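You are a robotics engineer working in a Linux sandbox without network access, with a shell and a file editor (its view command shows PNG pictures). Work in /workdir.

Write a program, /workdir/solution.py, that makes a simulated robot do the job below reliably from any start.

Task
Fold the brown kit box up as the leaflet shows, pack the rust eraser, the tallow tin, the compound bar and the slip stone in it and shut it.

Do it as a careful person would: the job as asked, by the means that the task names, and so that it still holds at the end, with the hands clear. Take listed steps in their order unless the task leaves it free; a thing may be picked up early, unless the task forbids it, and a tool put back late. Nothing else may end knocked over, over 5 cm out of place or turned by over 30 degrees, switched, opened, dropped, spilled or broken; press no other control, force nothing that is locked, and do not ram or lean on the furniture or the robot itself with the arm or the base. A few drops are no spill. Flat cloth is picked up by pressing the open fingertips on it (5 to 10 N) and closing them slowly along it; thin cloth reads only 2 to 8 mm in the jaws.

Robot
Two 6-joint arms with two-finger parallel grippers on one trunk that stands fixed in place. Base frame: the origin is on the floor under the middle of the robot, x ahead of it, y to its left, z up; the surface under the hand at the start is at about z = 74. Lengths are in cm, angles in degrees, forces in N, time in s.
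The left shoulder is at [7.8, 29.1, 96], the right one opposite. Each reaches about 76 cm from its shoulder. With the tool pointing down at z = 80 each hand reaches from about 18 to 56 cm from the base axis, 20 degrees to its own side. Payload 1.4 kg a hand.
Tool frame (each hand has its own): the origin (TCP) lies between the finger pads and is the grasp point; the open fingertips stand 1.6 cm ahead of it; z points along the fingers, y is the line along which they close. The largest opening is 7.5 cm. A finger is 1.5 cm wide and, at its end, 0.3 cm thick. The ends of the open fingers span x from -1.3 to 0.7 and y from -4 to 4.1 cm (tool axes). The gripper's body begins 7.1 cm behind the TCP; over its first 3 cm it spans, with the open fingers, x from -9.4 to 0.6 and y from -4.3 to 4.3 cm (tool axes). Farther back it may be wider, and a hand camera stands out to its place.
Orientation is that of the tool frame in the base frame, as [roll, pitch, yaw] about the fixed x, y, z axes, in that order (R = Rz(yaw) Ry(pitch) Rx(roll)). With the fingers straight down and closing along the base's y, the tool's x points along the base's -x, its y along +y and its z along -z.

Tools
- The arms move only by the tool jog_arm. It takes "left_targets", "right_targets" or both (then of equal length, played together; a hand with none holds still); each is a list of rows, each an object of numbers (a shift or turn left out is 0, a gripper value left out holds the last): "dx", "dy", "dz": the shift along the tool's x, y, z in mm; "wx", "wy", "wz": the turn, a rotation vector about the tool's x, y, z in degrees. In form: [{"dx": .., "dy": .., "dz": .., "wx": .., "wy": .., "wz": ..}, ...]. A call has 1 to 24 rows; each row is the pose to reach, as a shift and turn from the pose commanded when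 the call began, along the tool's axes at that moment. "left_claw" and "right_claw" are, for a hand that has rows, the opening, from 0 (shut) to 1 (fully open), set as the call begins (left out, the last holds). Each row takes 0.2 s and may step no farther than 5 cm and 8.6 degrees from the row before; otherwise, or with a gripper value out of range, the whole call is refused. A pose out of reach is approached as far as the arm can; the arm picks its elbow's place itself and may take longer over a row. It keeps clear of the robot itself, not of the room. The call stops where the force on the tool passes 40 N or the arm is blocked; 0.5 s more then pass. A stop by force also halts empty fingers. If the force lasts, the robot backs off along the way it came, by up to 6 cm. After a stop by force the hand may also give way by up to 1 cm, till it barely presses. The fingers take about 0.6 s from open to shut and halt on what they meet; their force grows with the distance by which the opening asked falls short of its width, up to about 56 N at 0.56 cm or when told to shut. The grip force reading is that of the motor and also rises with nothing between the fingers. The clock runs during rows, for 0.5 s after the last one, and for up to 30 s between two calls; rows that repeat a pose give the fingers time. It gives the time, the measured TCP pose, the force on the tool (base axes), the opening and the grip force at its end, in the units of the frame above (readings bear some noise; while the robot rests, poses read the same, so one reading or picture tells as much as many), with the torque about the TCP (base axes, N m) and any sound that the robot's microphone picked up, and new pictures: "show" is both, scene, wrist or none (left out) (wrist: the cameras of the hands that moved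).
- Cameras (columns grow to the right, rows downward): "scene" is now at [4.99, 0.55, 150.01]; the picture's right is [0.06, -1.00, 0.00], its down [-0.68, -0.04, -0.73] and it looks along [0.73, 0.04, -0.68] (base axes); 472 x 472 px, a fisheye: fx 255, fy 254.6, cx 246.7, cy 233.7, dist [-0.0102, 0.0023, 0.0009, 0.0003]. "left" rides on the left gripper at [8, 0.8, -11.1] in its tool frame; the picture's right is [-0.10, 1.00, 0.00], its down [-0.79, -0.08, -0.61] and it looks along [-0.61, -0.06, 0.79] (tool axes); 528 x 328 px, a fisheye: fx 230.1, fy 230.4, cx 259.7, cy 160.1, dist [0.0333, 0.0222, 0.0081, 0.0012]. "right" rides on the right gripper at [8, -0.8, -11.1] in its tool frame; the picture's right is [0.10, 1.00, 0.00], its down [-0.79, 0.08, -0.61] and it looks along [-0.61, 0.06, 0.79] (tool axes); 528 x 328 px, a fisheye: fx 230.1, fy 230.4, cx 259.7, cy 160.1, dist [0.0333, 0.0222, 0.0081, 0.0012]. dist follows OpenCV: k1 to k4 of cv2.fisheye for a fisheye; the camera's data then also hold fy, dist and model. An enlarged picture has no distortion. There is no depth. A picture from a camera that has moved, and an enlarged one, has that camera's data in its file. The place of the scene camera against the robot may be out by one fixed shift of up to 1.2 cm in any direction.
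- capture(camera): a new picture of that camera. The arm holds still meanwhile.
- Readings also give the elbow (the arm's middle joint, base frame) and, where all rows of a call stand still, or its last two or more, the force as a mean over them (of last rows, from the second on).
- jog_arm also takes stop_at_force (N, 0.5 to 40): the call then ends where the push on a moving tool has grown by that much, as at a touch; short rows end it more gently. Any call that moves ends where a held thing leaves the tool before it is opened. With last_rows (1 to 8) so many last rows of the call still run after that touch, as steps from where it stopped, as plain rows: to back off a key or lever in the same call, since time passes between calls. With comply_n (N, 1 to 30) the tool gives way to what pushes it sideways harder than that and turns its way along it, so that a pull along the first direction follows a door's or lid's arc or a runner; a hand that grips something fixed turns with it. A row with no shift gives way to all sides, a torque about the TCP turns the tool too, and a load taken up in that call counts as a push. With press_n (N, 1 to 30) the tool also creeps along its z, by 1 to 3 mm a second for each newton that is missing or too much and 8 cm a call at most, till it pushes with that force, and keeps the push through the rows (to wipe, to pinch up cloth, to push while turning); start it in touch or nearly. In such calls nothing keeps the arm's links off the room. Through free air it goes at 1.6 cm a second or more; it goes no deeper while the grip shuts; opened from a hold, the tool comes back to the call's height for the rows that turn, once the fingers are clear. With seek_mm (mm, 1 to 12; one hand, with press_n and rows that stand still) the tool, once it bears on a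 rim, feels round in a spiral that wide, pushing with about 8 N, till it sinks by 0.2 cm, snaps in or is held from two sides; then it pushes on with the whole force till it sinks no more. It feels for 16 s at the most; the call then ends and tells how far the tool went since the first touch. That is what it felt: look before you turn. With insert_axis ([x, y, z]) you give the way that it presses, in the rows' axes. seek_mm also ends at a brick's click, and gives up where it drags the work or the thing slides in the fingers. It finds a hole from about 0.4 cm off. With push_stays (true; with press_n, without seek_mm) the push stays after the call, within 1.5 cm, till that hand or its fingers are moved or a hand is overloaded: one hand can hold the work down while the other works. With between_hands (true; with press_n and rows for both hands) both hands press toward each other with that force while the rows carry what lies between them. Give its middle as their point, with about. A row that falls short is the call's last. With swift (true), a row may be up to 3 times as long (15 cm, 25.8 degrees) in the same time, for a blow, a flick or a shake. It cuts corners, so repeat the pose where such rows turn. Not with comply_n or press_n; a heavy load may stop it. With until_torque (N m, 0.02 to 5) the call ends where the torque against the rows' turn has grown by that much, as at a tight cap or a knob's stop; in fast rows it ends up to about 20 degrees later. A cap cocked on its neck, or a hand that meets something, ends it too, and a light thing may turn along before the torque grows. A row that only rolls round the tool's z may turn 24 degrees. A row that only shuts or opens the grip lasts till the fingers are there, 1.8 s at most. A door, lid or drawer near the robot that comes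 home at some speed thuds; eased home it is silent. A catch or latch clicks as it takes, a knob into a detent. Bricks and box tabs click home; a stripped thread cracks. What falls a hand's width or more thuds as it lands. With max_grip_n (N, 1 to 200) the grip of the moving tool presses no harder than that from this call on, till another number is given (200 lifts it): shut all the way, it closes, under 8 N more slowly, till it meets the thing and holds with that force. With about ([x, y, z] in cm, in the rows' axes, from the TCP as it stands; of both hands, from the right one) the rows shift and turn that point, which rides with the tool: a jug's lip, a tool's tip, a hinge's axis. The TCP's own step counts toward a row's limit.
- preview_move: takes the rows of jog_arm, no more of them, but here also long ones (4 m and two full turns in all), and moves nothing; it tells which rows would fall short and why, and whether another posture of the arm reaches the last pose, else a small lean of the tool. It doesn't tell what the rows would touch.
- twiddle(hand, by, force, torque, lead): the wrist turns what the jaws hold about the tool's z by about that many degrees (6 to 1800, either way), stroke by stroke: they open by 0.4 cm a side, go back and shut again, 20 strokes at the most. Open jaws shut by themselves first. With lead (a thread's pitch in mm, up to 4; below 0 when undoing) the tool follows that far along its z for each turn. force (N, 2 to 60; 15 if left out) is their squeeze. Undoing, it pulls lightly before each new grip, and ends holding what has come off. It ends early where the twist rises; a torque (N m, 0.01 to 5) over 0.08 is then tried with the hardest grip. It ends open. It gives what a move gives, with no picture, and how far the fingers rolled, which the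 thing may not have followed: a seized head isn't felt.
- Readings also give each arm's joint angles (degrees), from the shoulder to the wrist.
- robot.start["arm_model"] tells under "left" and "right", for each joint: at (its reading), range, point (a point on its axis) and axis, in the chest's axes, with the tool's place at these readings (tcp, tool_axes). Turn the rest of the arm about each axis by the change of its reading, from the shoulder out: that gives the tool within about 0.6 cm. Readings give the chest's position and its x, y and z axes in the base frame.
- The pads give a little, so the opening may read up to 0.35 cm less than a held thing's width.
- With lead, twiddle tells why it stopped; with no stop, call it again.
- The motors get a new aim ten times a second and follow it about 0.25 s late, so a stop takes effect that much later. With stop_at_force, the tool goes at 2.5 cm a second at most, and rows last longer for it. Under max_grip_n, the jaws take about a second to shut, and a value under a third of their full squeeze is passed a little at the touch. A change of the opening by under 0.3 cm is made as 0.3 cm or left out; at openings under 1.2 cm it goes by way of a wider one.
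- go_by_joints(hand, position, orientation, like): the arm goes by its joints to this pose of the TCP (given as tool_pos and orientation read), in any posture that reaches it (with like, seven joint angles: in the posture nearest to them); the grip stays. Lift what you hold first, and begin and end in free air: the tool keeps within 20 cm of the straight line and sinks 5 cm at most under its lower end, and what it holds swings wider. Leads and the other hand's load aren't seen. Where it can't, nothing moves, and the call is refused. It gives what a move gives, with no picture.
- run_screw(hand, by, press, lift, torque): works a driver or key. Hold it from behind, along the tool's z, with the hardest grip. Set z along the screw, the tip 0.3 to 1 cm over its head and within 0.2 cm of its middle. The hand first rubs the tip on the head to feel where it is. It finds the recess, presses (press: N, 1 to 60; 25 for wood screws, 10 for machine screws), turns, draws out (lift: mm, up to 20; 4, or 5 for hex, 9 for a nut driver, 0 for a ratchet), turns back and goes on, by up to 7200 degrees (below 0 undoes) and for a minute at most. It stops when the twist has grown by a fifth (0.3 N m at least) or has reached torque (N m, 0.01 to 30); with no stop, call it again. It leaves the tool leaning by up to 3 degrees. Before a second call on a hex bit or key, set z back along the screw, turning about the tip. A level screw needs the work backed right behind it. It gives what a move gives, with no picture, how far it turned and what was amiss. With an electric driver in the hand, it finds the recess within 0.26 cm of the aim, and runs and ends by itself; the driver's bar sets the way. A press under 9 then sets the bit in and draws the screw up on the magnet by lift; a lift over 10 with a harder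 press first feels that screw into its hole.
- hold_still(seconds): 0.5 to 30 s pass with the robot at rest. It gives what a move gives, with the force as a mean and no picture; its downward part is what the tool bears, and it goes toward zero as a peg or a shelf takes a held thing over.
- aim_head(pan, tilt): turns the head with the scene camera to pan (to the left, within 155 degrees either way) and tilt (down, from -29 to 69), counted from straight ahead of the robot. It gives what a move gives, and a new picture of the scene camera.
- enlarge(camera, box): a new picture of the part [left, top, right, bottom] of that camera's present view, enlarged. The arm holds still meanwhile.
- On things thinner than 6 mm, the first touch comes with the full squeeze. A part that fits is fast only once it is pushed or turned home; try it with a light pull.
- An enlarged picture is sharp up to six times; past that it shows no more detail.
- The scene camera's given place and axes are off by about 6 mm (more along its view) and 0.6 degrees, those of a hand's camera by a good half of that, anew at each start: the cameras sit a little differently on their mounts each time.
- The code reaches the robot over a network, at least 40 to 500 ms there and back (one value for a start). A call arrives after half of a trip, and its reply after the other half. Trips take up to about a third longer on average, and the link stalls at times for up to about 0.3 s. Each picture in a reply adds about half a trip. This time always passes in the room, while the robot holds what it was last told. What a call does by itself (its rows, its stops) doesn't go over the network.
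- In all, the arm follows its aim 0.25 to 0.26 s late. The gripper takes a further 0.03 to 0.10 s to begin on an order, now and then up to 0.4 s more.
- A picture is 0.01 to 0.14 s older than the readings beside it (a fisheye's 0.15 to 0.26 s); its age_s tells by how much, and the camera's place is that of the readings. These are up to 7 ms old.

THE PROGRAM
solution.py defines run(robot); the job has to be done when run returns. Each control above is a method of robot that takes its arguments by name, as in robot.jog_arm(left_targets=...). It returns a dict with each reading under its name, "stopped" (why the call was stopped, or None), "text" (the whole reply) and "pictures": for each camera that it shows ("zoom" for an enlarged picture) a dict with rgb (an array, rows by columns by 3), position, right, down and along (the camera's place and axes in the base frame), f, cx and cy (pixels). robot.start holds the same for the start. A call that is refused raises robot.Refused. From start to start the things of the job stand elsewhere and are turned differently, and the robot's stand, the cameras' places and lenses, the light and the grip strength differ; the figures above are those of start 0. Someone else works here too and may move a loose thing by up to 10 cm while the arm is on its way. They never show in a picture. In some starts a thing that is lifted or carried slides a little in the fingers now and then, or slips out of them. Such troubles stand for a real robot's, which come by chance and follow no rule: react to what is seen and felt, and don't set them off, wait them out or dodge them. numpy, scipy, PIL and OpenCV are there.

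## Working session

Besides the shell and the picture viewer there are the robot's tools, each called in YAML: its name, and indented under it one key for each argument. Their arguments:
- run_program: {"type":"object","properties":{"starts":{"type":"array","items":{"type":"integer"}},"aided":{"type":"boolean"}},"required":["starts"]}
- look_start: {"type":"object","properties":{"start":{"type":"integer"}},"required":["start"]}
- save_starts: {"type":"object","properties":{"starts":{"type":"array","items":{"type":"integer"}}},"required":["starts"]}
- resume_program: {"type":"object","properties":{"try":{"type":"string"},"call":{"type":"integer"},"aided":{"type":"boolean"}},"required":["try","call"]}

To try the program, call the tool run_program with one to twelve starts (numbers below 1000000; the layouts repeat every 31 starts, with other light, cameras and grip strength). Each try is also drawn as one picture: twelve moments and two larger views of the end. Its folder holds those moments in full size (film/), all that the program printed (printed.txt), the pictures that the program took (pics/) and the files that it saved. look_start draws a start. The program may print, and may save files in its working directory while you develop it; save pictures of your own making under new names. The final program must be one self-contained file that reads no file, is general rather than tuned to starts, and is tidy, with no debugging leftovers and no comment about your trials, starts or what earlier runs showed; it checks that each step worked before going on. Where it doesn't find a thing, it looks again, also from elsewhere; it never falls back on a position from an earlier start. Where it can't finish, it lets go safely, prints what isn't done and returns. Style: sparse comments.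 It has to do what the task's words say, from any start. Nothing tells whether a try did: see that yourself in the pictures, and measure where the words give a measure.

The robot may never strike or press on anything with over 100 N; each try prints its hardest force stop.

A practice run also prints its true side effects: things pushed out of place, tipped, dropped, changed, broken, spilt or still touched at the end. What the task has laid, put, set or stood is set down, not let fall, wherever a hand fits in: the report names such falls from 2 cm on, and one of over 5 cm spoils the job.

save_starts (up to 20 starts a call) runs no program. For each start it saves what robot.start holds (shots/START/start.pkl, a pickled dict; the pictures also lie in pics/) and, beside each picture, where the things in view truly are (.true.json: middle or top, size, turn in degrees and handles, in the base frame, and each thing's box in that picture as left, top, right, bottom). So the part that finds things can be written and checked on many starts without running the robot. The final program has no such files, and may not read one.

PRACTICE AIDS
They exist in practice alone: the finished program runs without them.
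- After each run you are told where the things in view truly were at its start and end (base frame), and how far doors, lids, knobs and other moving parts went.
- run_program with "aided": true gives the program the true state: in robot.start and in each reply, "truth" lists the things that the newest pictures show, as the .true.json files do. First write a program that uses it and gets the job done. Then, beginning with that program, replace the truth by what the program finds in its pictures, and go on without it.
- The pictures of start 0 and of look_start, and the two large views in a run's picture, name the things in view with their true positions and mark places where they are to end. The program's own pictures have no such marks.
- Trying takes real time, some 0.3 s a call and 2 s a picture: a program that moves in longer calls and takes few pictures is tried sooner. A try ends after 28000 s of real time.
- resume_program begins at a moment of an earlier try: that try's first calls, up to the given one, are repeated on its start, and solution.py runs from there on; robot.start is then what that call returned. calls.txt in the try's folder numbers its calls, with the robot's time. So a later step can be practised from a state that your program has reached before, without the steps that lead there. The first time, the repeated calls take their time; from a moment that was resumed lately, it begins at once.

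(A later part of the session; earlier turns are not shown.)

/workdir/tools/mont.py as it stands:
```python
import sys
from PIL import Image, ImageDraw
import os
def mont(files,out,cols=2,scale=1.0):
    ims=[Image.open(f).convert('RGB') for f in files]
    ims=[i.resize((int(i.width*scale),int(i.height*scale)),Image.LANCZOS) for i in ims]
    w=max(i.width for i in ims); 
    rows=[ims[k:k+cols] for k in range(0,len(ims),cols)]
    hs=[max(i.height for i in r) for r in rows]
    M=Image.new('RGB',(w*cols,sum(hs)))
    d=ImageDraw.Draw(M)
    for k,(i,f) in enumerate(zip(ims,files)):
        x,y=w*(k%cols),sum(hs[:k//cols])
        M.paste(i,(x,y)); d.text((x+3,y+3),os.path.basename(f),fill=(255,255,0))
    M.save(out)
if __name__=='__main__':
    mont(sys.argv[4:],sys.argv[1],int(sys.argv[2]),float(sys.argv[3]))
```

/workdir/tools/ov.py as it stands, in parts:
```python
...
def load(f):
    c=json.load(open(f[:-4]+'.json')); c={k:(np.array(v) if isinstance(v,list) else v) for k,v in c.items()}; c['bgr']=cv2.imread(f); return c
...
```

```bash
cd /workdir; ls; ls runs | tail -8; grep '^(' runs/025_start1/printed.txt; cat src/a_core.py
```

```text
ex
pics
runs
shots
solution.py
src
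start0
tools
018_start1
019_start1
020_start1
021_start1
022_start1
023_start1
024_start1
025_start1
(35, 7, 0) u,z -14.2 0.8 ended at (8, 3) [5.4 1.3 2.1] []
(35, 7, -15) u,z -14.0 0.6 ended at (2, 6) [ 0.1 -0.2  0.5] [2.8, 3.6]
(35, 18, -15) u,z -13.4 1.0 ended at (2, 6) [ 0.1 -0.2  0.5] [3.6, 4.9]
(20, 7, 0) u,z -8.5 2.0 ended at (8, 0) [5.  0.5 2. ] []
(20, 7, -15) u,z -13.1 0.5 ended at (2, 6) [1.1 0.4 0.9] [3.1, 4.7]
(20, 18, -15) u,z -6.7 3.7 ended at (8, 0) [3.9 0.4 2.1] []
(8, 7, 0) u,z -6.3 2.1 ended at (2, 6) [-0.2 -0.5  0.1] [0.8, 0.8]
(8, 18, 0) u,z -4.8 4.1 ended at (2, 6) [0. 0. 0.] [0.0, 0.0]
import numpy as np
import cv2
from scipy.optimize import least_squares
from scipy.spatial.transform import Rotation as Rot

# Lengths are in cm, angles in degrees, forces in N.
HANDS = ('left', 'right')
UP = np.array([0., 0., 1.])
NONE = np.zeros(3)
TIP = np.array([-0.3, 0., 1.6])             # middle of the fingertips, tool frame
JOINTS = [0, 1, 3, 4, 5, 6]                 # the third joint is fixed
STIFFNESS = np.radians([8000, 8000, 8000, 1000, 1000, 1000])    # N cm per degree
FRICTION = np.array([45., 55., 80., 10., 10., 7.])              # N cm
MAX_LEAD = 9.3                              # farther ahead of the hand, a command counts as blocked


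class Failed(Exception):
    pass


def vec(*a):
    return np.array(a, float)


def unit(v):
    return np.asarray(v, float) / max(np.linalg.norm(v), 1e-9)


def sincos(angle):
    return np.sin(np.radians(angle)), np.cos(np.radians(angle))


def turn(axis, angle):
    x, y, z = unit(axis)
    k = np.array([[0, -z, y], [z, 0, -x], [-y, x, 0]])
    s, c = sincos(angle)
    return np.eye(3) + s * k + (1 - c) * k @ k


def rotvec(R):
    return np.degrees(Rot.from_matrix(R).as_rotvec())


def frame(z, x):
    """Tool axes with the fingers along z and the camera toward x."""
    z = unit(z)
    x = unit(x - z * (z @ x))
    return np.c_[x, np.cross(z, x), z]


class Arm:
    """One arm's kinematics, and what it was last told."""

    def __init__(self, name, model, chest):
        self.name = name
        self.at = np.array(model['at'])[JOINTS]
        self.range = np.array(model['range'], float)[JOINTS]
        self.points = np.array(model['point'])[JOINTS] + chest
        self.axes = np.array(model['axis'])[JOINTS]
        self.home = np.array(model['tcp']) + chest, Rot.from_matrix(np.array(model['tool_axes']).T).as_matrix()

    def read(self, reply):
        self.p = vec(*reply[self.name + '_tool_pos'])
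        self.R = Rot.from_euler('xyz', reply[self.name + '_orientation'], degrees=True).as_matrix()
        self.q = np.array(reply[self.name + '_joint angles'])[JOINTS]
        self.width = reply[self.name + '_grip_width']

    def settle(self):
        self.command = self.p, self.R
        self.aim = self.p, self.R, NONE

    def tip(self, pt=TIP):
        return self.p + self.R @ pt

    def fk(self, q):
        R, t, points, axes = np.eye(3), NONE, [], []
        for point, axis, angle in zip(self.points, self.axes, q - self.at):
            points.append(R @ point + t)
            axes.append(R @ unit(axis))
            Q = turn(axes[-1], angle)
            R, t = Q @ R, Q @ (t - points[-1]) + points[-1]
        return R @ self.home[0] + t, R @ self.home[1], np.array(points), np.array(axes)

    def ik(self, p, R, q=None):
        q = np.array(self.q if q is None else q, float)
        low, high = self.range.T
        for _ in range(50):
            c, Rc, points, axes = self.fk(q)
            error = np.r_[p - c, 15 * np.radians(rotvec(R @ Rc.T))]
            if np.linalg.norm(error) < 0.005:
                break
            J = np.vstack([np.cross(axes, c - points).T, 15 * axes.T])
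            for _ in range(2):
                step = np.degrees(np.linalg.solve(J.T @ J + 0.5 * np.eye(6), J.T @ error))
                J[:, (q <= low) & (step < 0) | (q >= high) & (step > 0)] = 0
            q = np.clip(q + step * min(1, 25 / max(np.abs(step).max(), 1e-9)), low, high)
        return q, np.linalg.norm(error)

    def loaded(self, p, R, force, pt, q):
        """The pose to command so that the soft joints rest at (p, R) while pt pushes with force."""
        q, _ = self.ik(p, R, q)
        if not force.any():
            return (p, R), q
        p0, R0, points, axes = self.fk(q)
        give = np.cross(axes, p0 + R0 @ pt - points) @ force / STIFFNESS
        lead = np.linalg.norm(self.fk(q + give)[0] - p0)
        p1, R1 = self.fk(q + give * min(1, MAX_LEAD / lead))[:2]
        return (p + p1 - p0, R1 @ R0.T @ R), q

    def force(self, pt=TIP):
        """The push at pt, from how far the joints have given."""
        q, _ = self.ik(self.p, self.R)
        told, _ = self.ik(*self.command, q)
        _, _, points, axes = self.fk(q)
        J = np.cross(axes, self.tip(pt) - points)
        return np.linalg.lstsq(J / FRICTION[:, None], (told - q) * STIFFNESS / FRICTION, rcond=None)[0]

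    def path(self, ways, pt, step):
        """Rows through the ways (place of pt, orientation, push), each as (command, aim)."""
        rows, q = [], self.q
        command, (p, R, force) = self.command, self.aim
        for way in ways:
            start, end, end_force = p + R @ pt, way[0], way[2] if len(way) > 2 else NONE
            swing = rotvec(R.T @ way[1])
            n = int(max(np.linalg.norm(end - start) / step, np.linalg.norm(swing) / 8,
                        np.linalg.norm(end_force - force) / (2 * step))) + 1
            while True:
                part, last = [], command
                for t in np.arange(1, n + 1) / n:
                    Rt = R @ Rot.from_rotvec(np.radians(swing) * t).as_matrix()
                    aim = start + (end - start) * t - Rt @ pt, Rt, force + (end_force - force) * t
                    pose, q = self.loaded(*aim, pt, q)
                    if np.linalg.norm(pose[0] - last[0]) > 4.9 or np.linalg.norm(rotvec(last[1].T @ pose[1])) > 8.4:
                        break
                    part.append((pose, aim))
                    last = pose
                else:
                    break
                n += 1 + n // 4
                if n > 200:
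                    raise Failed('the %s arm finds no smooth way' % self.name)
            rows += part
            command, (p, R, force) = rows[-1]
        return rows


class Body:
    """The robot: both arms, moved along ways with a chosen push."""

    def __init__(self, robot):
        self.robot = robot
        start = robot.start
        self.arms = {h: Arm(h, start['arm_model'][h], vec(*start['chest position'])) for h in HANDS}
        for arm in self.arms.values():
            arm.read(start)
            arm.settle()

    def call(self, name, **args):
        reply = getattr(self.robot, name)(**args)
        if 'left_tool_pos' in reply:
            for arm in self.arms.values():
                arm.read(reply)
        return reply

    def move(self, ways, pt=TIP, step=2.5, claw=None, show=None, **options):
        """Play {arm: ways} together; tells whether all of it was reached."""
        rows = {arm: arm.path(w, pt[arm] if isinstance(pt, dict) else pt, step) for arm, w in ways.items()}
        n = max(map(len, rows.values()))
        whole = True
        for first in range(0, n, 24):
            args, last = dict(options), min(first + 24, n)
            if show and last == n:
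                args['show'] = show
            for arm, path in rows.items():
                path += path[-1:] * (n - len(path))
                p0, R0 = arm.command
                args[arm.name + '_targets'] = [
                    dict(zip(('dx', 'dy', 'dz', 'wx', 'wy', 'wz'), np.r_[R0.T @ (p - p0) * 10, rotvec(R0.T @ R)].tolist()))
                    for (p, R), _ in path[first:last]]
                if claw is not None:
                    args[arm.name + '_claw'] = float(claw)
            self.planned = {arm: path[first:last] for arm, path in rows.items()}
            self.reply = self.call('jog_arm', **args)
            for arm in self.arms.values():
                if self.reply['stopped'] or arm.name + ' hand out of reach' in self.reply['text']:
                    arm.settle()
                    whole = False
                elif arm in rows:
                    arm.command, arm.aim = rows[arm][last - 1]
            if not whole:
                break
        return whole
```

```bash
cd /workdir; cat src/dev.py; cat ex/st.py; cat ex/e12.py; cat tools/mk.py; cat tools/dry.py; cat tools/sh.sh
```

```text
# ---- development only ----
import pickle
np.set_printoptions(precision=1,suppress=True,linewidth=200)
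RES={}
class Dev(Body):
    def __init__(s,robot):
        if RES: robot.start.setdefault('arm_model',RES['model'])
        s.n=0; s.truth={}; s.seen=[]
        super().__init__(robot)
        if RES:
            s.n=RES['n']; s.truth=RES['truth']
            for h,(c,a) in RES['cmd'].items(): s.arms[h].command=tuple(map(np.array,c)); s.arms[h].aim=tuple(map(np.array,a))
        s.note(robot.start)
    def note(s,r):
        if r.get('truth'):
            s.seen=[t['name'].replace('brown kit box ','') for t in r['truth']]
            s.truth.update(zip(s.seen,r['truth']))
    def call(s,name,**k):
        s.n+=1; r=super().call(name,**k); s.note(r)
        extra=[l[:170] for l in r['text'].split('\n') if l and not l.startswith(('t:','left_','right_','chest','head','stops so far','stopped in')) and 'joints allow' not in l]
        if name=='jog_arm' and (extra or r['stopped']): print('  [%d]'%s.n,(r['stopped'] or '')[:90],*extra)
        return r
    def mark(s,tag,**more):
        print('MARK',tag,s.n)
        L=lambda t:[np.array(x).tolist() for x in t]
        pickle.dump(dict(n=s.n,cmd={h:(L(a.command),L(a.aim)) for h,a in s.arms.items()},truth=s.truth,**more),open('mark_%s.pkl'%tag,'wb'))
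    def st(s,a,tag,B,pt=TIP):
        print('[%d] %s %s at'%(s.n,tag,a.name[0]),B.inv(a.tip(pt)),'off',B.R.T@(a.tip(pt)-a.aim[0]-a.aim[1]@pt),'F',B.R.T@a.force(pt),'w',a.width)
    def ang(s,tag,cam='scene',box=None):
        if box is not None: s.call('enlarge',camera=cam,box=box)
        elif cam: s.call('capture',camera=cam)
        b=s.truth.get('brown kit box')
        print('[%d] %s:'%(s.n,tag),', '.join('%s %d'%(n.replace('left ','L').replace('right ','R'),round(s.truth[n]['now'])) for n in sorted(s.seen) if abs(s.truth[n].get('now',0))>1.5),'|',b['centre'],b['yaw'],b['tilt'])
def tbox(b): t=b.truth['brown kit box']; return Box(b,t['centre'],t['yaw'])
HINGE=9.64; WALL=5.55
class Box:
    def __init__(s,b,c,yaw):
        s.c=vec(c[0],c[1],74.0); s.R=turn(UP,yaw); s.front,s.back=b.arms['right'],b.arms['left']
        if s.R[0,0]<0: s.R[:,0]*=-1; s.front,s.back=s.back,s.front
    def __call__(s,u,v,z): return s.c+s.R@vec(u,v,z)
    def d(s,u,v,z): return s.R@vec(u,v,z)
    def inv(s,p): return s.R.T@(p-s.c)
def lean(B,a,side,out=0,yaw=0):
    """side: lean to its own side; out: fingers point to +u by this angle; yaw: pointing turned toward +u"""
    s=1 if a is B.front else -1; S,C=sincos(side); so,co=sincos(out); sy,cy=sincos(yaw)
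    ahead=B.d(sy,s*cy,0); across=B.d(cy,-s*sy,0)
    return frame((ahead*S-UP*C)*co+across*so,-ahead*C-UP*S)
def finger(R,d): return TIP+vec(0,3.75*np.sign(R[:,1]@d),0)
def go(b,a,p,R,pt=TIP,claw=None,z=84):
    c=a.aim[0]+a.aim[1]@pt
    return b.move({a:[(vec(c[0],c[1],max(z,c[2])),a.aim[1]),(vec(p[0],p[1],max(z,p[2])),R),(p,R)]},pt=pt,claw=claw,step=4.5)
def touch(b,a,p,R,F=3,pt=TIP,claw=None):
    go(b,a,p+2*UP,R,pt,claw,z=82)
    b.move({a:[(p+0.6*UP,R),(p+0.4*UP,R,-F*UP)]},step=0.45,pt=pt)
    return a.tip(pt)
def press(b,a,F,pt=TIP): b.move({a:[(a.tip(pt),a.aim[1],F)]},pt=pt)
def leave(b,a,pt=TIP,up=10,d=NONE):
    t=a.tip(pt); b.move({a:[(t,a.aim[1]),(t+up*UP+d,a.aim[1])]},pt=pt)
def away(b,B,a):
    s=-1 if a is B.front else 1
    go(b,a,B(0,s*16,12),lean(B,a,30,10))
def park(b):
    R=frame(-UP,vec(-1,0,0))
    b.move({b.arms['left']:[(vec(30,34,97),R)],b.arms['right']:[(vec(30,-34,97),R)]},step=4.5)
def side(b,sg):
    B=tbox(b); f,k=B.front,B.back
    away(b,B,f)
    touch(b,k,B(-sg*4,3,0.3),lean(B,k,32,10 if sg>0 else -7),4,claw=0)
    press(b,k,B.d(5,0,-18) if sg>0 else B.d(-4.5,-1,-15)); b.st(k,'hold',B)
    v=B.inv(k.tip())[1]-2
    R=lean(B,f,35,-sg*7,10*(sg>0)); pt=finger(R,B.d(sg,0,0))
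    t=touch(b,f,B(sg*16.7,v,0),R,4,pt,1); _,v,z=B.inv(t); b.st(f,'down',B,pt)
    b.move({f:[(t,R,-2.5*UP),(B(sg*15.2,v,z),R,B.d(-sg*5,0,-2.5))]},pt=pt,step=0.6); b.st(f,'in',B,pt)
    u,v,z=B.inv(f.tip(pt)); u0=sg*u-WALL
    def arc(a,r,along,across,dz=0):
        s,c=sincos(a); return B(sg*(u0+r*c),v,z+r*s+dz),R,B.d(sg*(-along*c-across*s),0,-along*s+across*c)
    b.move({f:[arc(a,WALL,10,min(a*0.3+1,6) if a else -2) for a in (0,6,12,18,25,35,45,52)]},pt=pt,step=1,show='wrist'); b.ang('lift',None)
    t=f.tip(pt); b.move({f:[(t,R),(t+B.d(sg*4,0,0.5),R)]},pt=pt,step=1.5)
    press(b,k,B.d(sg*2,0,-12))
    R=lean(B,f,35,10*(sg>0),10*(sg>0)); v=-4
    b.move({f:[(B(sg*(u0+WALL+2),v,z+4),R)]},claw=0)
    W=[(B(sg*(u0+WALL+2),v,z+0.6),R),(B(sg*(u0+WALL),v,z+0.7),R),arc(45,WALL,0,4,-1.3),arc(65,WALL,0,5,-1.2)]
    W+=[arc(a,4.3,0,6) for a in (90,110,130)]+[arc(140,4.3,0,7.5)]
    b.move({f:W},step=1.2,show='wrist'); b.st(f,'flat',B); b.ang('flat',None); b.call('hold_still',seconds=8)
    b.move({f:[arc(a,4.6,0,2) for a in (135,115,90)]+[(B(sg*(u0+2.5),v,z+5),R),(B(sg*(u0+2.5),v,z+9),R)]},step=1.5)
    leave(b,k); b.ang('side')
def ear(b,su,sv):
    B=tbox(b); h,k=(B.front,B.back) if sv<0 else (B.back,B.front)
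    away(b,B,h)
    touch(b,k,B(0,-sv*4.5,0.3),lean(B,k,28,0),4,claw=0); press(b,k,-10*UP)
    R=lean(B,h,30,5*(su>0),15*(su>0)); pt=finger(R,B.d(-su,0,0))
    def P(a,r=4.0,z=3.0): s,c=sincos(a); return (B(su*(HINGE-r*s),sv*(8.32+r*c),z),R)
    go(b,h,P(-35,5)[0],R,pt,1)
    b.move({h:[P(a) for a in (0,25,50,70,90,110,130)]},pt=pt,step=1,show='wrist'); b.st(h,'ear',B,pt); b.ang('swept',None)
    R=lean(B,h,30,5*(su>0))
    b.move({h:[(B(su*(HINGE-1.2),sv*5,3.0),R)]*12},claw=0,step=1,max_grip_n=15,show='wrist'); b.st(h,'ear',B); b.ang('pinched',None); b.call('hold_still',seconds=8)
    b.move({h:[(B(su*(HINGE-1.5),sv*5,3.5),R),(B(su*(HINGE-2),sv*7,5.5),R),(B(su*(HINGE-2),sv*8,9),R)]},claw=1,step=1)
    leave(b,k); b.ang('ear')
def drag(b,c,yaw,spots=((0,-11.5),(0,11.5))):
    B=tbox(b); t=b.truth['brown kit box']; T=Box(b,c,yaw); H=(B.front,B.back)
    R={a:lean(B,a,12,15) for a in H}; P={a:B(*s,0.3) for a,s in zip(H,spots)}
    b.move({a:[(P[a]+10*UP,R[a]),(P[a]+2*UP,R[a])] for a in H},claw=0,step=4.5)
    b.move({a:[(P[a]+0.6*UP,R[a]),(P[a]+0.4*UP,R[a],-5*UP)] for a in H},step=0.5)
    L={a:B.inv(a.tip()) for a in H}; W={a:[] for a in H}; n=max(1,int(abs(yaw-t['yaw'])/10+1))
    for a in H:
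        pts=[Box(b,B.c+(T.c-B.c)*i/n,t['yaw']+(yaw-t['yaw'])*i/n)(*L[a]) for i in range(n+1)]
        for p,q in zip(pts,pts[1:]):
            F=unit(q-p)*3.3-5*UP
            if not W[a]: W[a].append((p,R[a],F))
            W[a].append((q,R[a],F))
    b.move(W,step=1)
    for a in H: b.st(a,'drag',T)
    b.move({a:[(a.tip(),R[a],-3*UP),(a.tip()+UP,R[a]),(a.tip()+10*UP,R[a])] for a in H}); b.ang('dragged')
def run(robot):
    b=Dev(robot); B=tbox(b); f,k=B.front,B.back; sg=-1
    away(b,B,f)
    touch(b,k,B(-sg*4,5,0.3),lean(B,k,36,-7),4,claw=0)
    press(b,k,B.d(-4.5,-1,-15))
    for sd,out,yaw in ((35,7,0),(35,7,-15),(35,18,-15),(20,7,0),(20,7,-15),(20,18,-15),(8,7,0),(8,18,0)):
        R=lean(B,f,sd,out,yaw); pt=finger(R,B.d(sg,0,0)); v=-1
        t=touch(b,f,B(sg*16.2,v,0.3),R,2,pt,1); _,v,z=B.inv(t)
        b.move({f:[(t,R,-2.5*UP),(B(sg*15.0,v,z),R,B.d(-sg*5,0,-2.5))]},pt=pt,step=0.6)
        b.move({f:[(f.tip(pt),R,B.d(-sg*8,0,-3))]},pt=pt,step=0.6)
        u,v,z=B.inv(f.tip(pt)); o=[]
        for N,a in ((8,0),(8,3),(8,6),(6.5,6),(5,6),(4,6),(3,6),(2,6)):
            b.move({f:[(B(u,v,z+a*0.097),R,B.d(-sg*N,0,a*0.35))]},pt=pt,step=0.5,show='wrist' if (N,a) in((8,6),(4,6)) else None)
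            d=B.inv(f.tip(pt))-[u,v,z]
            if (N,a) in((8,6),(4,6)): o.append(b.truth['left side']['now'])
            if d[0]>1: break
        print((sd,out,yaw),'u,z %.1f %.1f'%(u,z),'ended at',(N,a),d,o)
        b.move({f:[(f.tip(pt),R),(B(sg*16.5,v,3),R)]},pt=pt)
    b.ang('end')
#!/usr/bin/env python3
# mk.py files... [@run:mark]
import sys,pickle,glob
src=open('/workdir/src/a_core.py').read()+open('/workdir/src/dev.py').read()
for a in sys.argv[1:]:
    if a[0]=='@':
        r,m=a[1:].split(':'); d=glob.glob('/workdir/runs/%s*'%r)[0]
        res=pickle.load(open(d+'/mark_%s.pkl'%m,'rb')); res['model']=pickle.load(open('/workdir/shots/0/start.pkl','rb'))['arm_model']
        src+='\nRES=%r\n'%res; print(d.split('/')[-1],res['n'])
    else: src+=open(a).read()
open('/workdir/solution.py','w').write(src)
#!/usr/bin/env python3
# dry run of solution.py: kinematics only.  dry.py x y yaw
import sys,pickle,numpy as np,os
G={}; exec(open('/workdir/solution.py').read(),G); os.chdir('/tmp')
Rot=G['Rot']; S=pickle.load(open('/workdir/shots/1/start.pkl','rb'))
def spheres(a,q,w):
    p,R,P,X=a.fk(q); L=[]
    n=np.cross(X[2],P[3]-P[2]); n/=np.linalg.norm(n); n*=np.sign(n[2]) if abs(n[2])>.2 else np.sign(n[0])
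    for t in np.linspace(0,1,6): L.append((*(P[2]+(P[3]-P[2])*t+n*5*(1-t)),4,0))
    for t in np.linspace(0,1,5): L.append((*(P[1]+(P[2]-P[1])*t),4.5,0))
    L+=[(*(P[4]-X[4]*1),4,1),(*(P[4]-X[4]*3),3.8,1),(*P[3],4.5,1)]
    T=[(-4.4,0,z,3.2,2) for z in(-10,-13,-16)]+[(x,y,-8,1.6,3) for x in(-8.4,-5.8,-3.2,-.6) for y in(-3,0,3)]+[(x,0,-12,1.5,4) for x in(1,4)]+[(8.4,y,-12,2.2,4) for y in(-1,1)]
    for s in(-1,1): T+=[(-.3,s*(w/2+.1),1.4,.2,5),(-1,s*(w/2+.3),0,1,5),(-4,s*(w/2+.8),-3,1.3,5),(-.8,s*(w/2+.8),-3.5,1.3,5),(-7.5,s*(w/2+1),-5.8,1.3,5)]
    L+=[(*(p+R@np.array(t[:3])),t[3],t[4]) for t in T]
    return np.array(L)
NM=['arm','wrist','roll','body','cam','finger']
class Fake:
    start=S
    def __getattr__(s,name):
        def f(**k):
            b=BOT[0]; r=dict(text='',stopped=None,pictures={})
            if name!='jog_arm': return r
            for a in b.arms.values():
                if not hasattr(a,'qc'): a.qc=a.q
                if a.name+'_claw' in k: a.width=7.5*k[a.name+'_claw']
            worst=(99,);lim=(99,);deck=(99,);low=(99,)
            for i in range(len(next(iter(b.planned.values())))):
                for a,path in b.planned.items():
                    cmd,aim=path[i]; a.q,e=a.ik(*aim[:2]); a.qc,ec=a.ik(*cmd,a.q); a.p,a.R=aim[:2]
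                    for q,ee in((a.q,e),(a.qc,ec)):
                        m=np.minimum(q-a.range[:,0],a.range[:,1]-q); m[2]-=15
                        lim=min(lim,(round(m.min()-10*ee),a.name[0],'j%d'%m.argmin(),i))
                for which in('q','qc'):
                    A_,B_=[spheres(a,getattr(a,which),a.width) for a in b.arms.values()]
                    d=np.linalg.norm(A_[:,None,:3]-B_[None,:,:3],axis=2)-A_[:,None,3]-B_[None,:,3]; i0,i1=np.unravel_index(d.argmin(),d.shape)
                    worst=min(worst,(round(d.min(),1),which,NM[int(A_[i0,4])],NM[int(B_[i1,4])],i))
                    for T in(A_,B_):
                        T=T[T[:,4]>0]; d=np.hypot(np.maximum(T[:,0]-15,0),np.maximum(T[:,2]-89,0))-T[:,3]+np.maximum(abs(T[:,1])-41,0)
                        deck=min(deck,(round(d.min(),1),which,NM[int(T[d.argmin(),4])],i))
                        if which=='q':
                            T=T[T[:,4]<5]; d=T[:,2]-T[:,3]-74; low=min(low,(round(d.min(),1),NM[int(T[d.argmin(),4])],i))
            o=[(t,*[x if isinstance(x,str) else float(x) for x in v]) for t,v,th in(('arms',worst,TH),('limit',lim,4),('deck',deck,1),('low',low,1.5)) if v[0]<th]
            if o:
                fr=sys._getframe(); st=[]
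                while fr:
                    if fr.f_code.co_filename=='<string>' and fr.f_code.co_name not in('call','move'): st.append('%s:%d'%(fr.f_code.co_name,fr.f_lineno))
                    fr=fr.f_back
                print('   !',b.n,' '.join(st[:3]),o)
            return r
        return f
BOT=[]; TH=float(os.environ.get('TH',2)); D=G['Dev']; i0=D.__init__
def init(s,r): i0(s,r); BOT.append(s); s.truth['brown kit box']=dict(centre=[float(sys.argv[1]),float(sys.argv[2]),74.1],yaw=float(sys.argv[3]),tilt=0)
D.__init__=init; D.st=D.ang=lambda *a,**k:None
G['run'](Fake())
#!/bin/bash
# usage: sh.sh cols scale pattern [sed selection]
R=$(ls -d /workdir/runs/* | sort | tail -1); [ -n "$RUN" ] && R=$(ls -d /workdir/runs/$RUN*| tail -1)
python3 /workdir/tools/mont.py /tmp/a.png $1 $2 $(ls $R/pics/*.png | grep -v /000_ | grep -E "$3" | sed -n "${4:-p}")
```

```bash
cd /workdir; cat runs/025_start1/printed.txt | cut -c1-250; ls runs/025_start1/pics | head -40; tools/sh.sh 2 1 'right' '1,4p'
```

```text
(35, 7, 0) u,z -14.2 0.8 ended at (8, 3) [5.4 1.3 2.1] []
(35, 7, -15) u,z -14.0 0.6 ended at (2, 6) [ 0.1 -0.2  0.5] [2.8, 3.6]
(35, 18, -15) u,z -13.4 1.0 ended at (2, 6) [ 0.1 -0.2  0.5] [3.6, 4.9]
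(20, 7, 0) u,z -8.5 2.0 ended at (8, 0) [5.  0.5 2. ] []
(20, 7, -15) u,z -13.1 0.5 ended at (2, 6) [1.1 0.4 0.9] [3.1, 4.7]
(20, 18, -15) u,z -6.7 3.7 ended at (8, 0) [3.9 0.4 2.1] []
  [89]  right hand out of reach, approached as far as the arm can: row 6 (row 6: the arm would meet the other arm; short by 0.8 cm and 0.0 degrees)
  [90]  right hand out of reach, approached as far as the arm can: row 1 (row 1: the arm would meet the other arm; short by 0.8 cm and 1.0 degrees)
  [91]  right hand out of reach, approached as far as the arm can: row 1 (row 1: the arm would meet the other arm; short by 0.8 cm and 1.0 degrees)
  [92]  right hand out of reach, approached as far as the arm can: row 1 (row 1: the arm would meet the other arm; short by 0.9 cm and 1.0 degrees)
  [93]  right hand out of reach, approached as far as the arm can: row 1 (row 1: the arm would meet the other arm; short by 0.8 cm and 0.0 degrees)
  [94]  right hand out of reach, approached as far as the arm can: row 1 (row 1: the arm would meet the other arm; short by 0.9 cm and 0.0 degrees)
  [95]  right hand out of reach, approached as far as the arm can: row 1 (row 1: the arm would meet the other arm; short by 0.9 cm and 1.0 degrees)
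  [96]  right hand out of reach, approached as far as the arm can: row 1 (row 1: the arm would meet the other arm; short by 0.9 cm and 1.0 degrees)
(8, 7, 0) u,z -6.3 2.1 ended at (2, 6) [-0.2 -0.5  0.1] [0.8, 0.8]
  [97]  right hand out of reach, approached as far as the arm can: row 1 (row 1: the arm would meet the other arm; short by 0.5 cm and 8.0 degrees)
  [98]  right hand out of reach, approached as far as the arm can: row 1 (row 1: the arm would meet the other arm; short by 2.0 cm and 0.0 degrees)
  [102]  right hand out of reach, approached as far as the arm can: row 7 (row 7: the arm would meet the other arm; short by 0.5 cm and 0.0 degrees)
  [103]  right hand out of reach, approached as far as the arm can: row 1 (row 1: the arm would meet the other arm; short by 0.7 cm and 0.0 degrees)
  [104]  right hand out of reach, approached as far as the arm can: row 1 (row 1: the arm would meet the other arm; short by 0.7 cm and 0.0 degrees)
  [105]  right hand out of reach, approached as far as the arm can: row 1 (row 1: the arm would meet the other arm; short by 0.8 cm and 0.0 degrees)
  [106]  right hand out of reach, approached as far as the arm can: row 1 (row 1: the arm would meet the other arm; short by 0.9 cm and 1.0 degrees)
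  [107]  right hand out of reach, approached as far as the arm can: row 1 (row 1: the arm would meet the other arm; short by 0.9 cm and 1.0 degrees)
  [108]  right hand out of reach, approached as far as the arm can: row 1 (row 1: the arm would meet the other arm; short by 0.9 cm and 1.0 degrees)
  [109]  right hand out of reach, approached as far as the arm can: row 1 (row 1: the arm would meet the other arm; short by 1.0 cm and 2.0 degrees)
  [110]  right hand out of reach, approached as far as the arm can: row 1 (row 1: the arm would meet the other arm; short by 1.0 cm and 3.0 degrees)
(8, 18, 0) u,z -4.8 4.1 ended at (2, 6) [0. 0. 0.] [0.0, 0.0]
  [111]  right hand out of reach, approached as far as the arm can: row 1 (row 1: the arm would meet the other arm; short by 0.5 cm and 7.0 degrees)
[112] end: Rside 75 | [42.5, -7.8, 74.1] 11.0 0
031_scene.json
031_scene.png
054_right.json
054_right.png
058_right.json
058_right.png
070_right.json
070_right.png
074_right.json
074_right.png
094_right.json
094_right.png
098_right.json
098_right.png
118_right.json
118_right.png
121_right.json
121_right.png
134_right.json
134_right.png
137_right.json
137_right.png
142_scene.json
142_scene.png
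```

View /tmp/a.png

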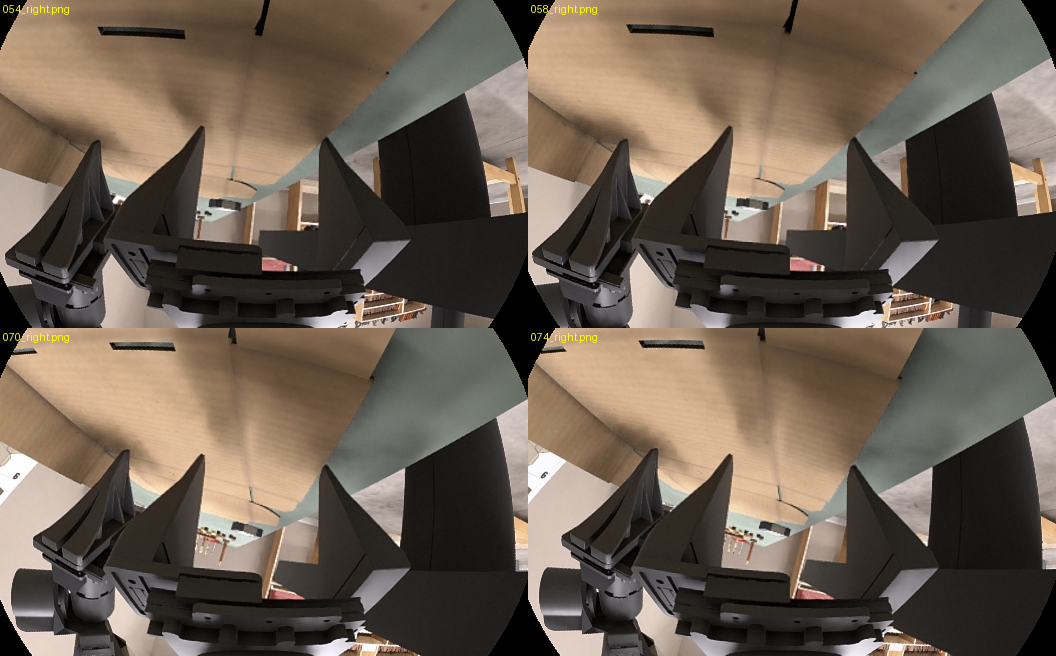

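```bash
cd /workdir; python3 - <<'E'
import json,glob
t=json.load(open(glob.glob('shots/1/pics/*scene*.true.json')[0]))
t=t if isinstance(t,list) else t.get('things',t)
for x in t:
    if 'brown' in x['name']: print({k:v for k,v in x.items() if k not in('box',)})
E
ls runs/004_start0/pics
```

```text
{'name': 'brown kit box', 'centre': [43.0, -5.8, 74.1], 'size': [19.3, 17.3, 0.3], 'yaw': 5.0, 'tilt': 0, 'foot_top_z': [74.0, 74.3]}
{'name': 'brown kit box inside', 'top': [43.0, -5.7, 74.3], 'size': [16.6, 13.6], 'yaw': 5.0}
{'name': 'brown kit box left front ear', 'centre': [31.7, -18.2, 74.1], 'handles': [[33.0, -20.4, 74.1]], 'moves': 'turns', 'axis': [-1.0, -0.09, 0.0], 'pivot': [31.4, -15.3, 74.1], 'now': -0.0, 'shut_open': [90.0, 0.0]}
{'name': 'brown kit box left side', 'centre': [30.7, -7.0, 74.1], 'moves': 'turns', 'axis': [-0.09, 1.0, 0.0], 'pivot': [33.4, -6.8, 74.1], 'now': 0.0, 'shut_open': [90.0, 0.0]}
{'name': 'brown kit box left back ear', 'centre': [29.6, 4.2, 74.1], 'handles': [[30.5, 6.6, 74.1]], 'moves': 'turns', 'axis': [1.0, 0.09, 0.0], 'pivot': [29.8, 1.3, 74.1], 'now': 0.0, 'shut_open': [90.0, 0.0]}
{'name': 'brown kit box left lid wing', 'centre': [29.6, 15.7, 74.1], 'handles': [[27.7, 16.8, 74.1]], 'moves': 'turns', 'axis': [-0.09, 1.0, 0.0], 'pivot': [31.8, 15.5, 74.1], 'now': 0.0, 'shut_open': [90.0, 0.0]}
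{'name': 'brown kit box front wall', 'centre': [44.1, -17.2, 74.1], 'moves': 'turns', 'axis': [-1.0, -0.09, 0.0], 'pivot': [43.8, -14.5, 74.1], 'now': -0.0, 'shut_open': [90.0, 0.0]}
{'name': 'brown kit box wall top', 'centre': [44.4, -20.3, 74.1], 'moves': 'turns', 'axis': [-1.0, -0.09, 0.0], 'pivot': [44.3, -19.9, 74.1], 'now': -0.0, 'shut_open': [90.0, 0.0]}
{'name': 'brown kit box inner wall', 'centre': [44.7, -23.3, 74.1], 'handles': [[44.8, -25.2, 74.1]], 'moves': 'turns', 'axis': [-1.0, -0.09, 0.0], 'pivot': [44.4, -20.6, 74.1], 'now': -0.0, 'shut_open': [90.0, 0.0]}
{'name': 'brown kit box back wall', 'centre': [41.9, 5.5, 74.1], 'moves': 'turns', 'axis': [1.0, 0.09, 0.0], 'pivot': [42.2, 2.8, 74.1], 'now': -0.0, 'shut_open': [90.0, 0.0]}
{'name': 'brown kit box lid', 'centre': [40.9, 16.4, 74.1], 'moves': 'turns', 'axis': [1.0, 0.09, 0.0], 'pivot': [41.7, 8.3, 74.1], 'now': 0.0, 'shut_open': [90.0, 0.0]}
{'name': 'brown kit box lid flap', 'centre': [39.9, 26.8, 74.1], 'handles': [[39.8, 28.4, 74.1]], 'moves': 'turns', 'axis': [1.0, 0.09, 0.0], 'pivot': [40.1, 24.5, 74.1], 'now': 0.0, 'shut_open': [90.0, 0.0]}
000_left.json
000_left.png
000_right.json
000_right.png
000_scene.json
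000_scene.png
003_scene.json
003_scene.png
004_zoom.json
004_zoom.png
005_zoom.json
005_zoom.png
006_zoom.json
006_zoom.png
007_zoom.json
007_zoom.png
008_zoom.json
008_zoom.png
009_zoom.json
009_zoom.png
010_scene.json
010_scene.png
011_zoom.json
011_zoom.png
```

```bash
cd /workdir; RUN=004 tools/sh.sh 4 0.8 zoom; python3 -c "
from PIL import Image; print(Image.open('/tmp/a.png').size)"
```

```text
(1508, 754)
```

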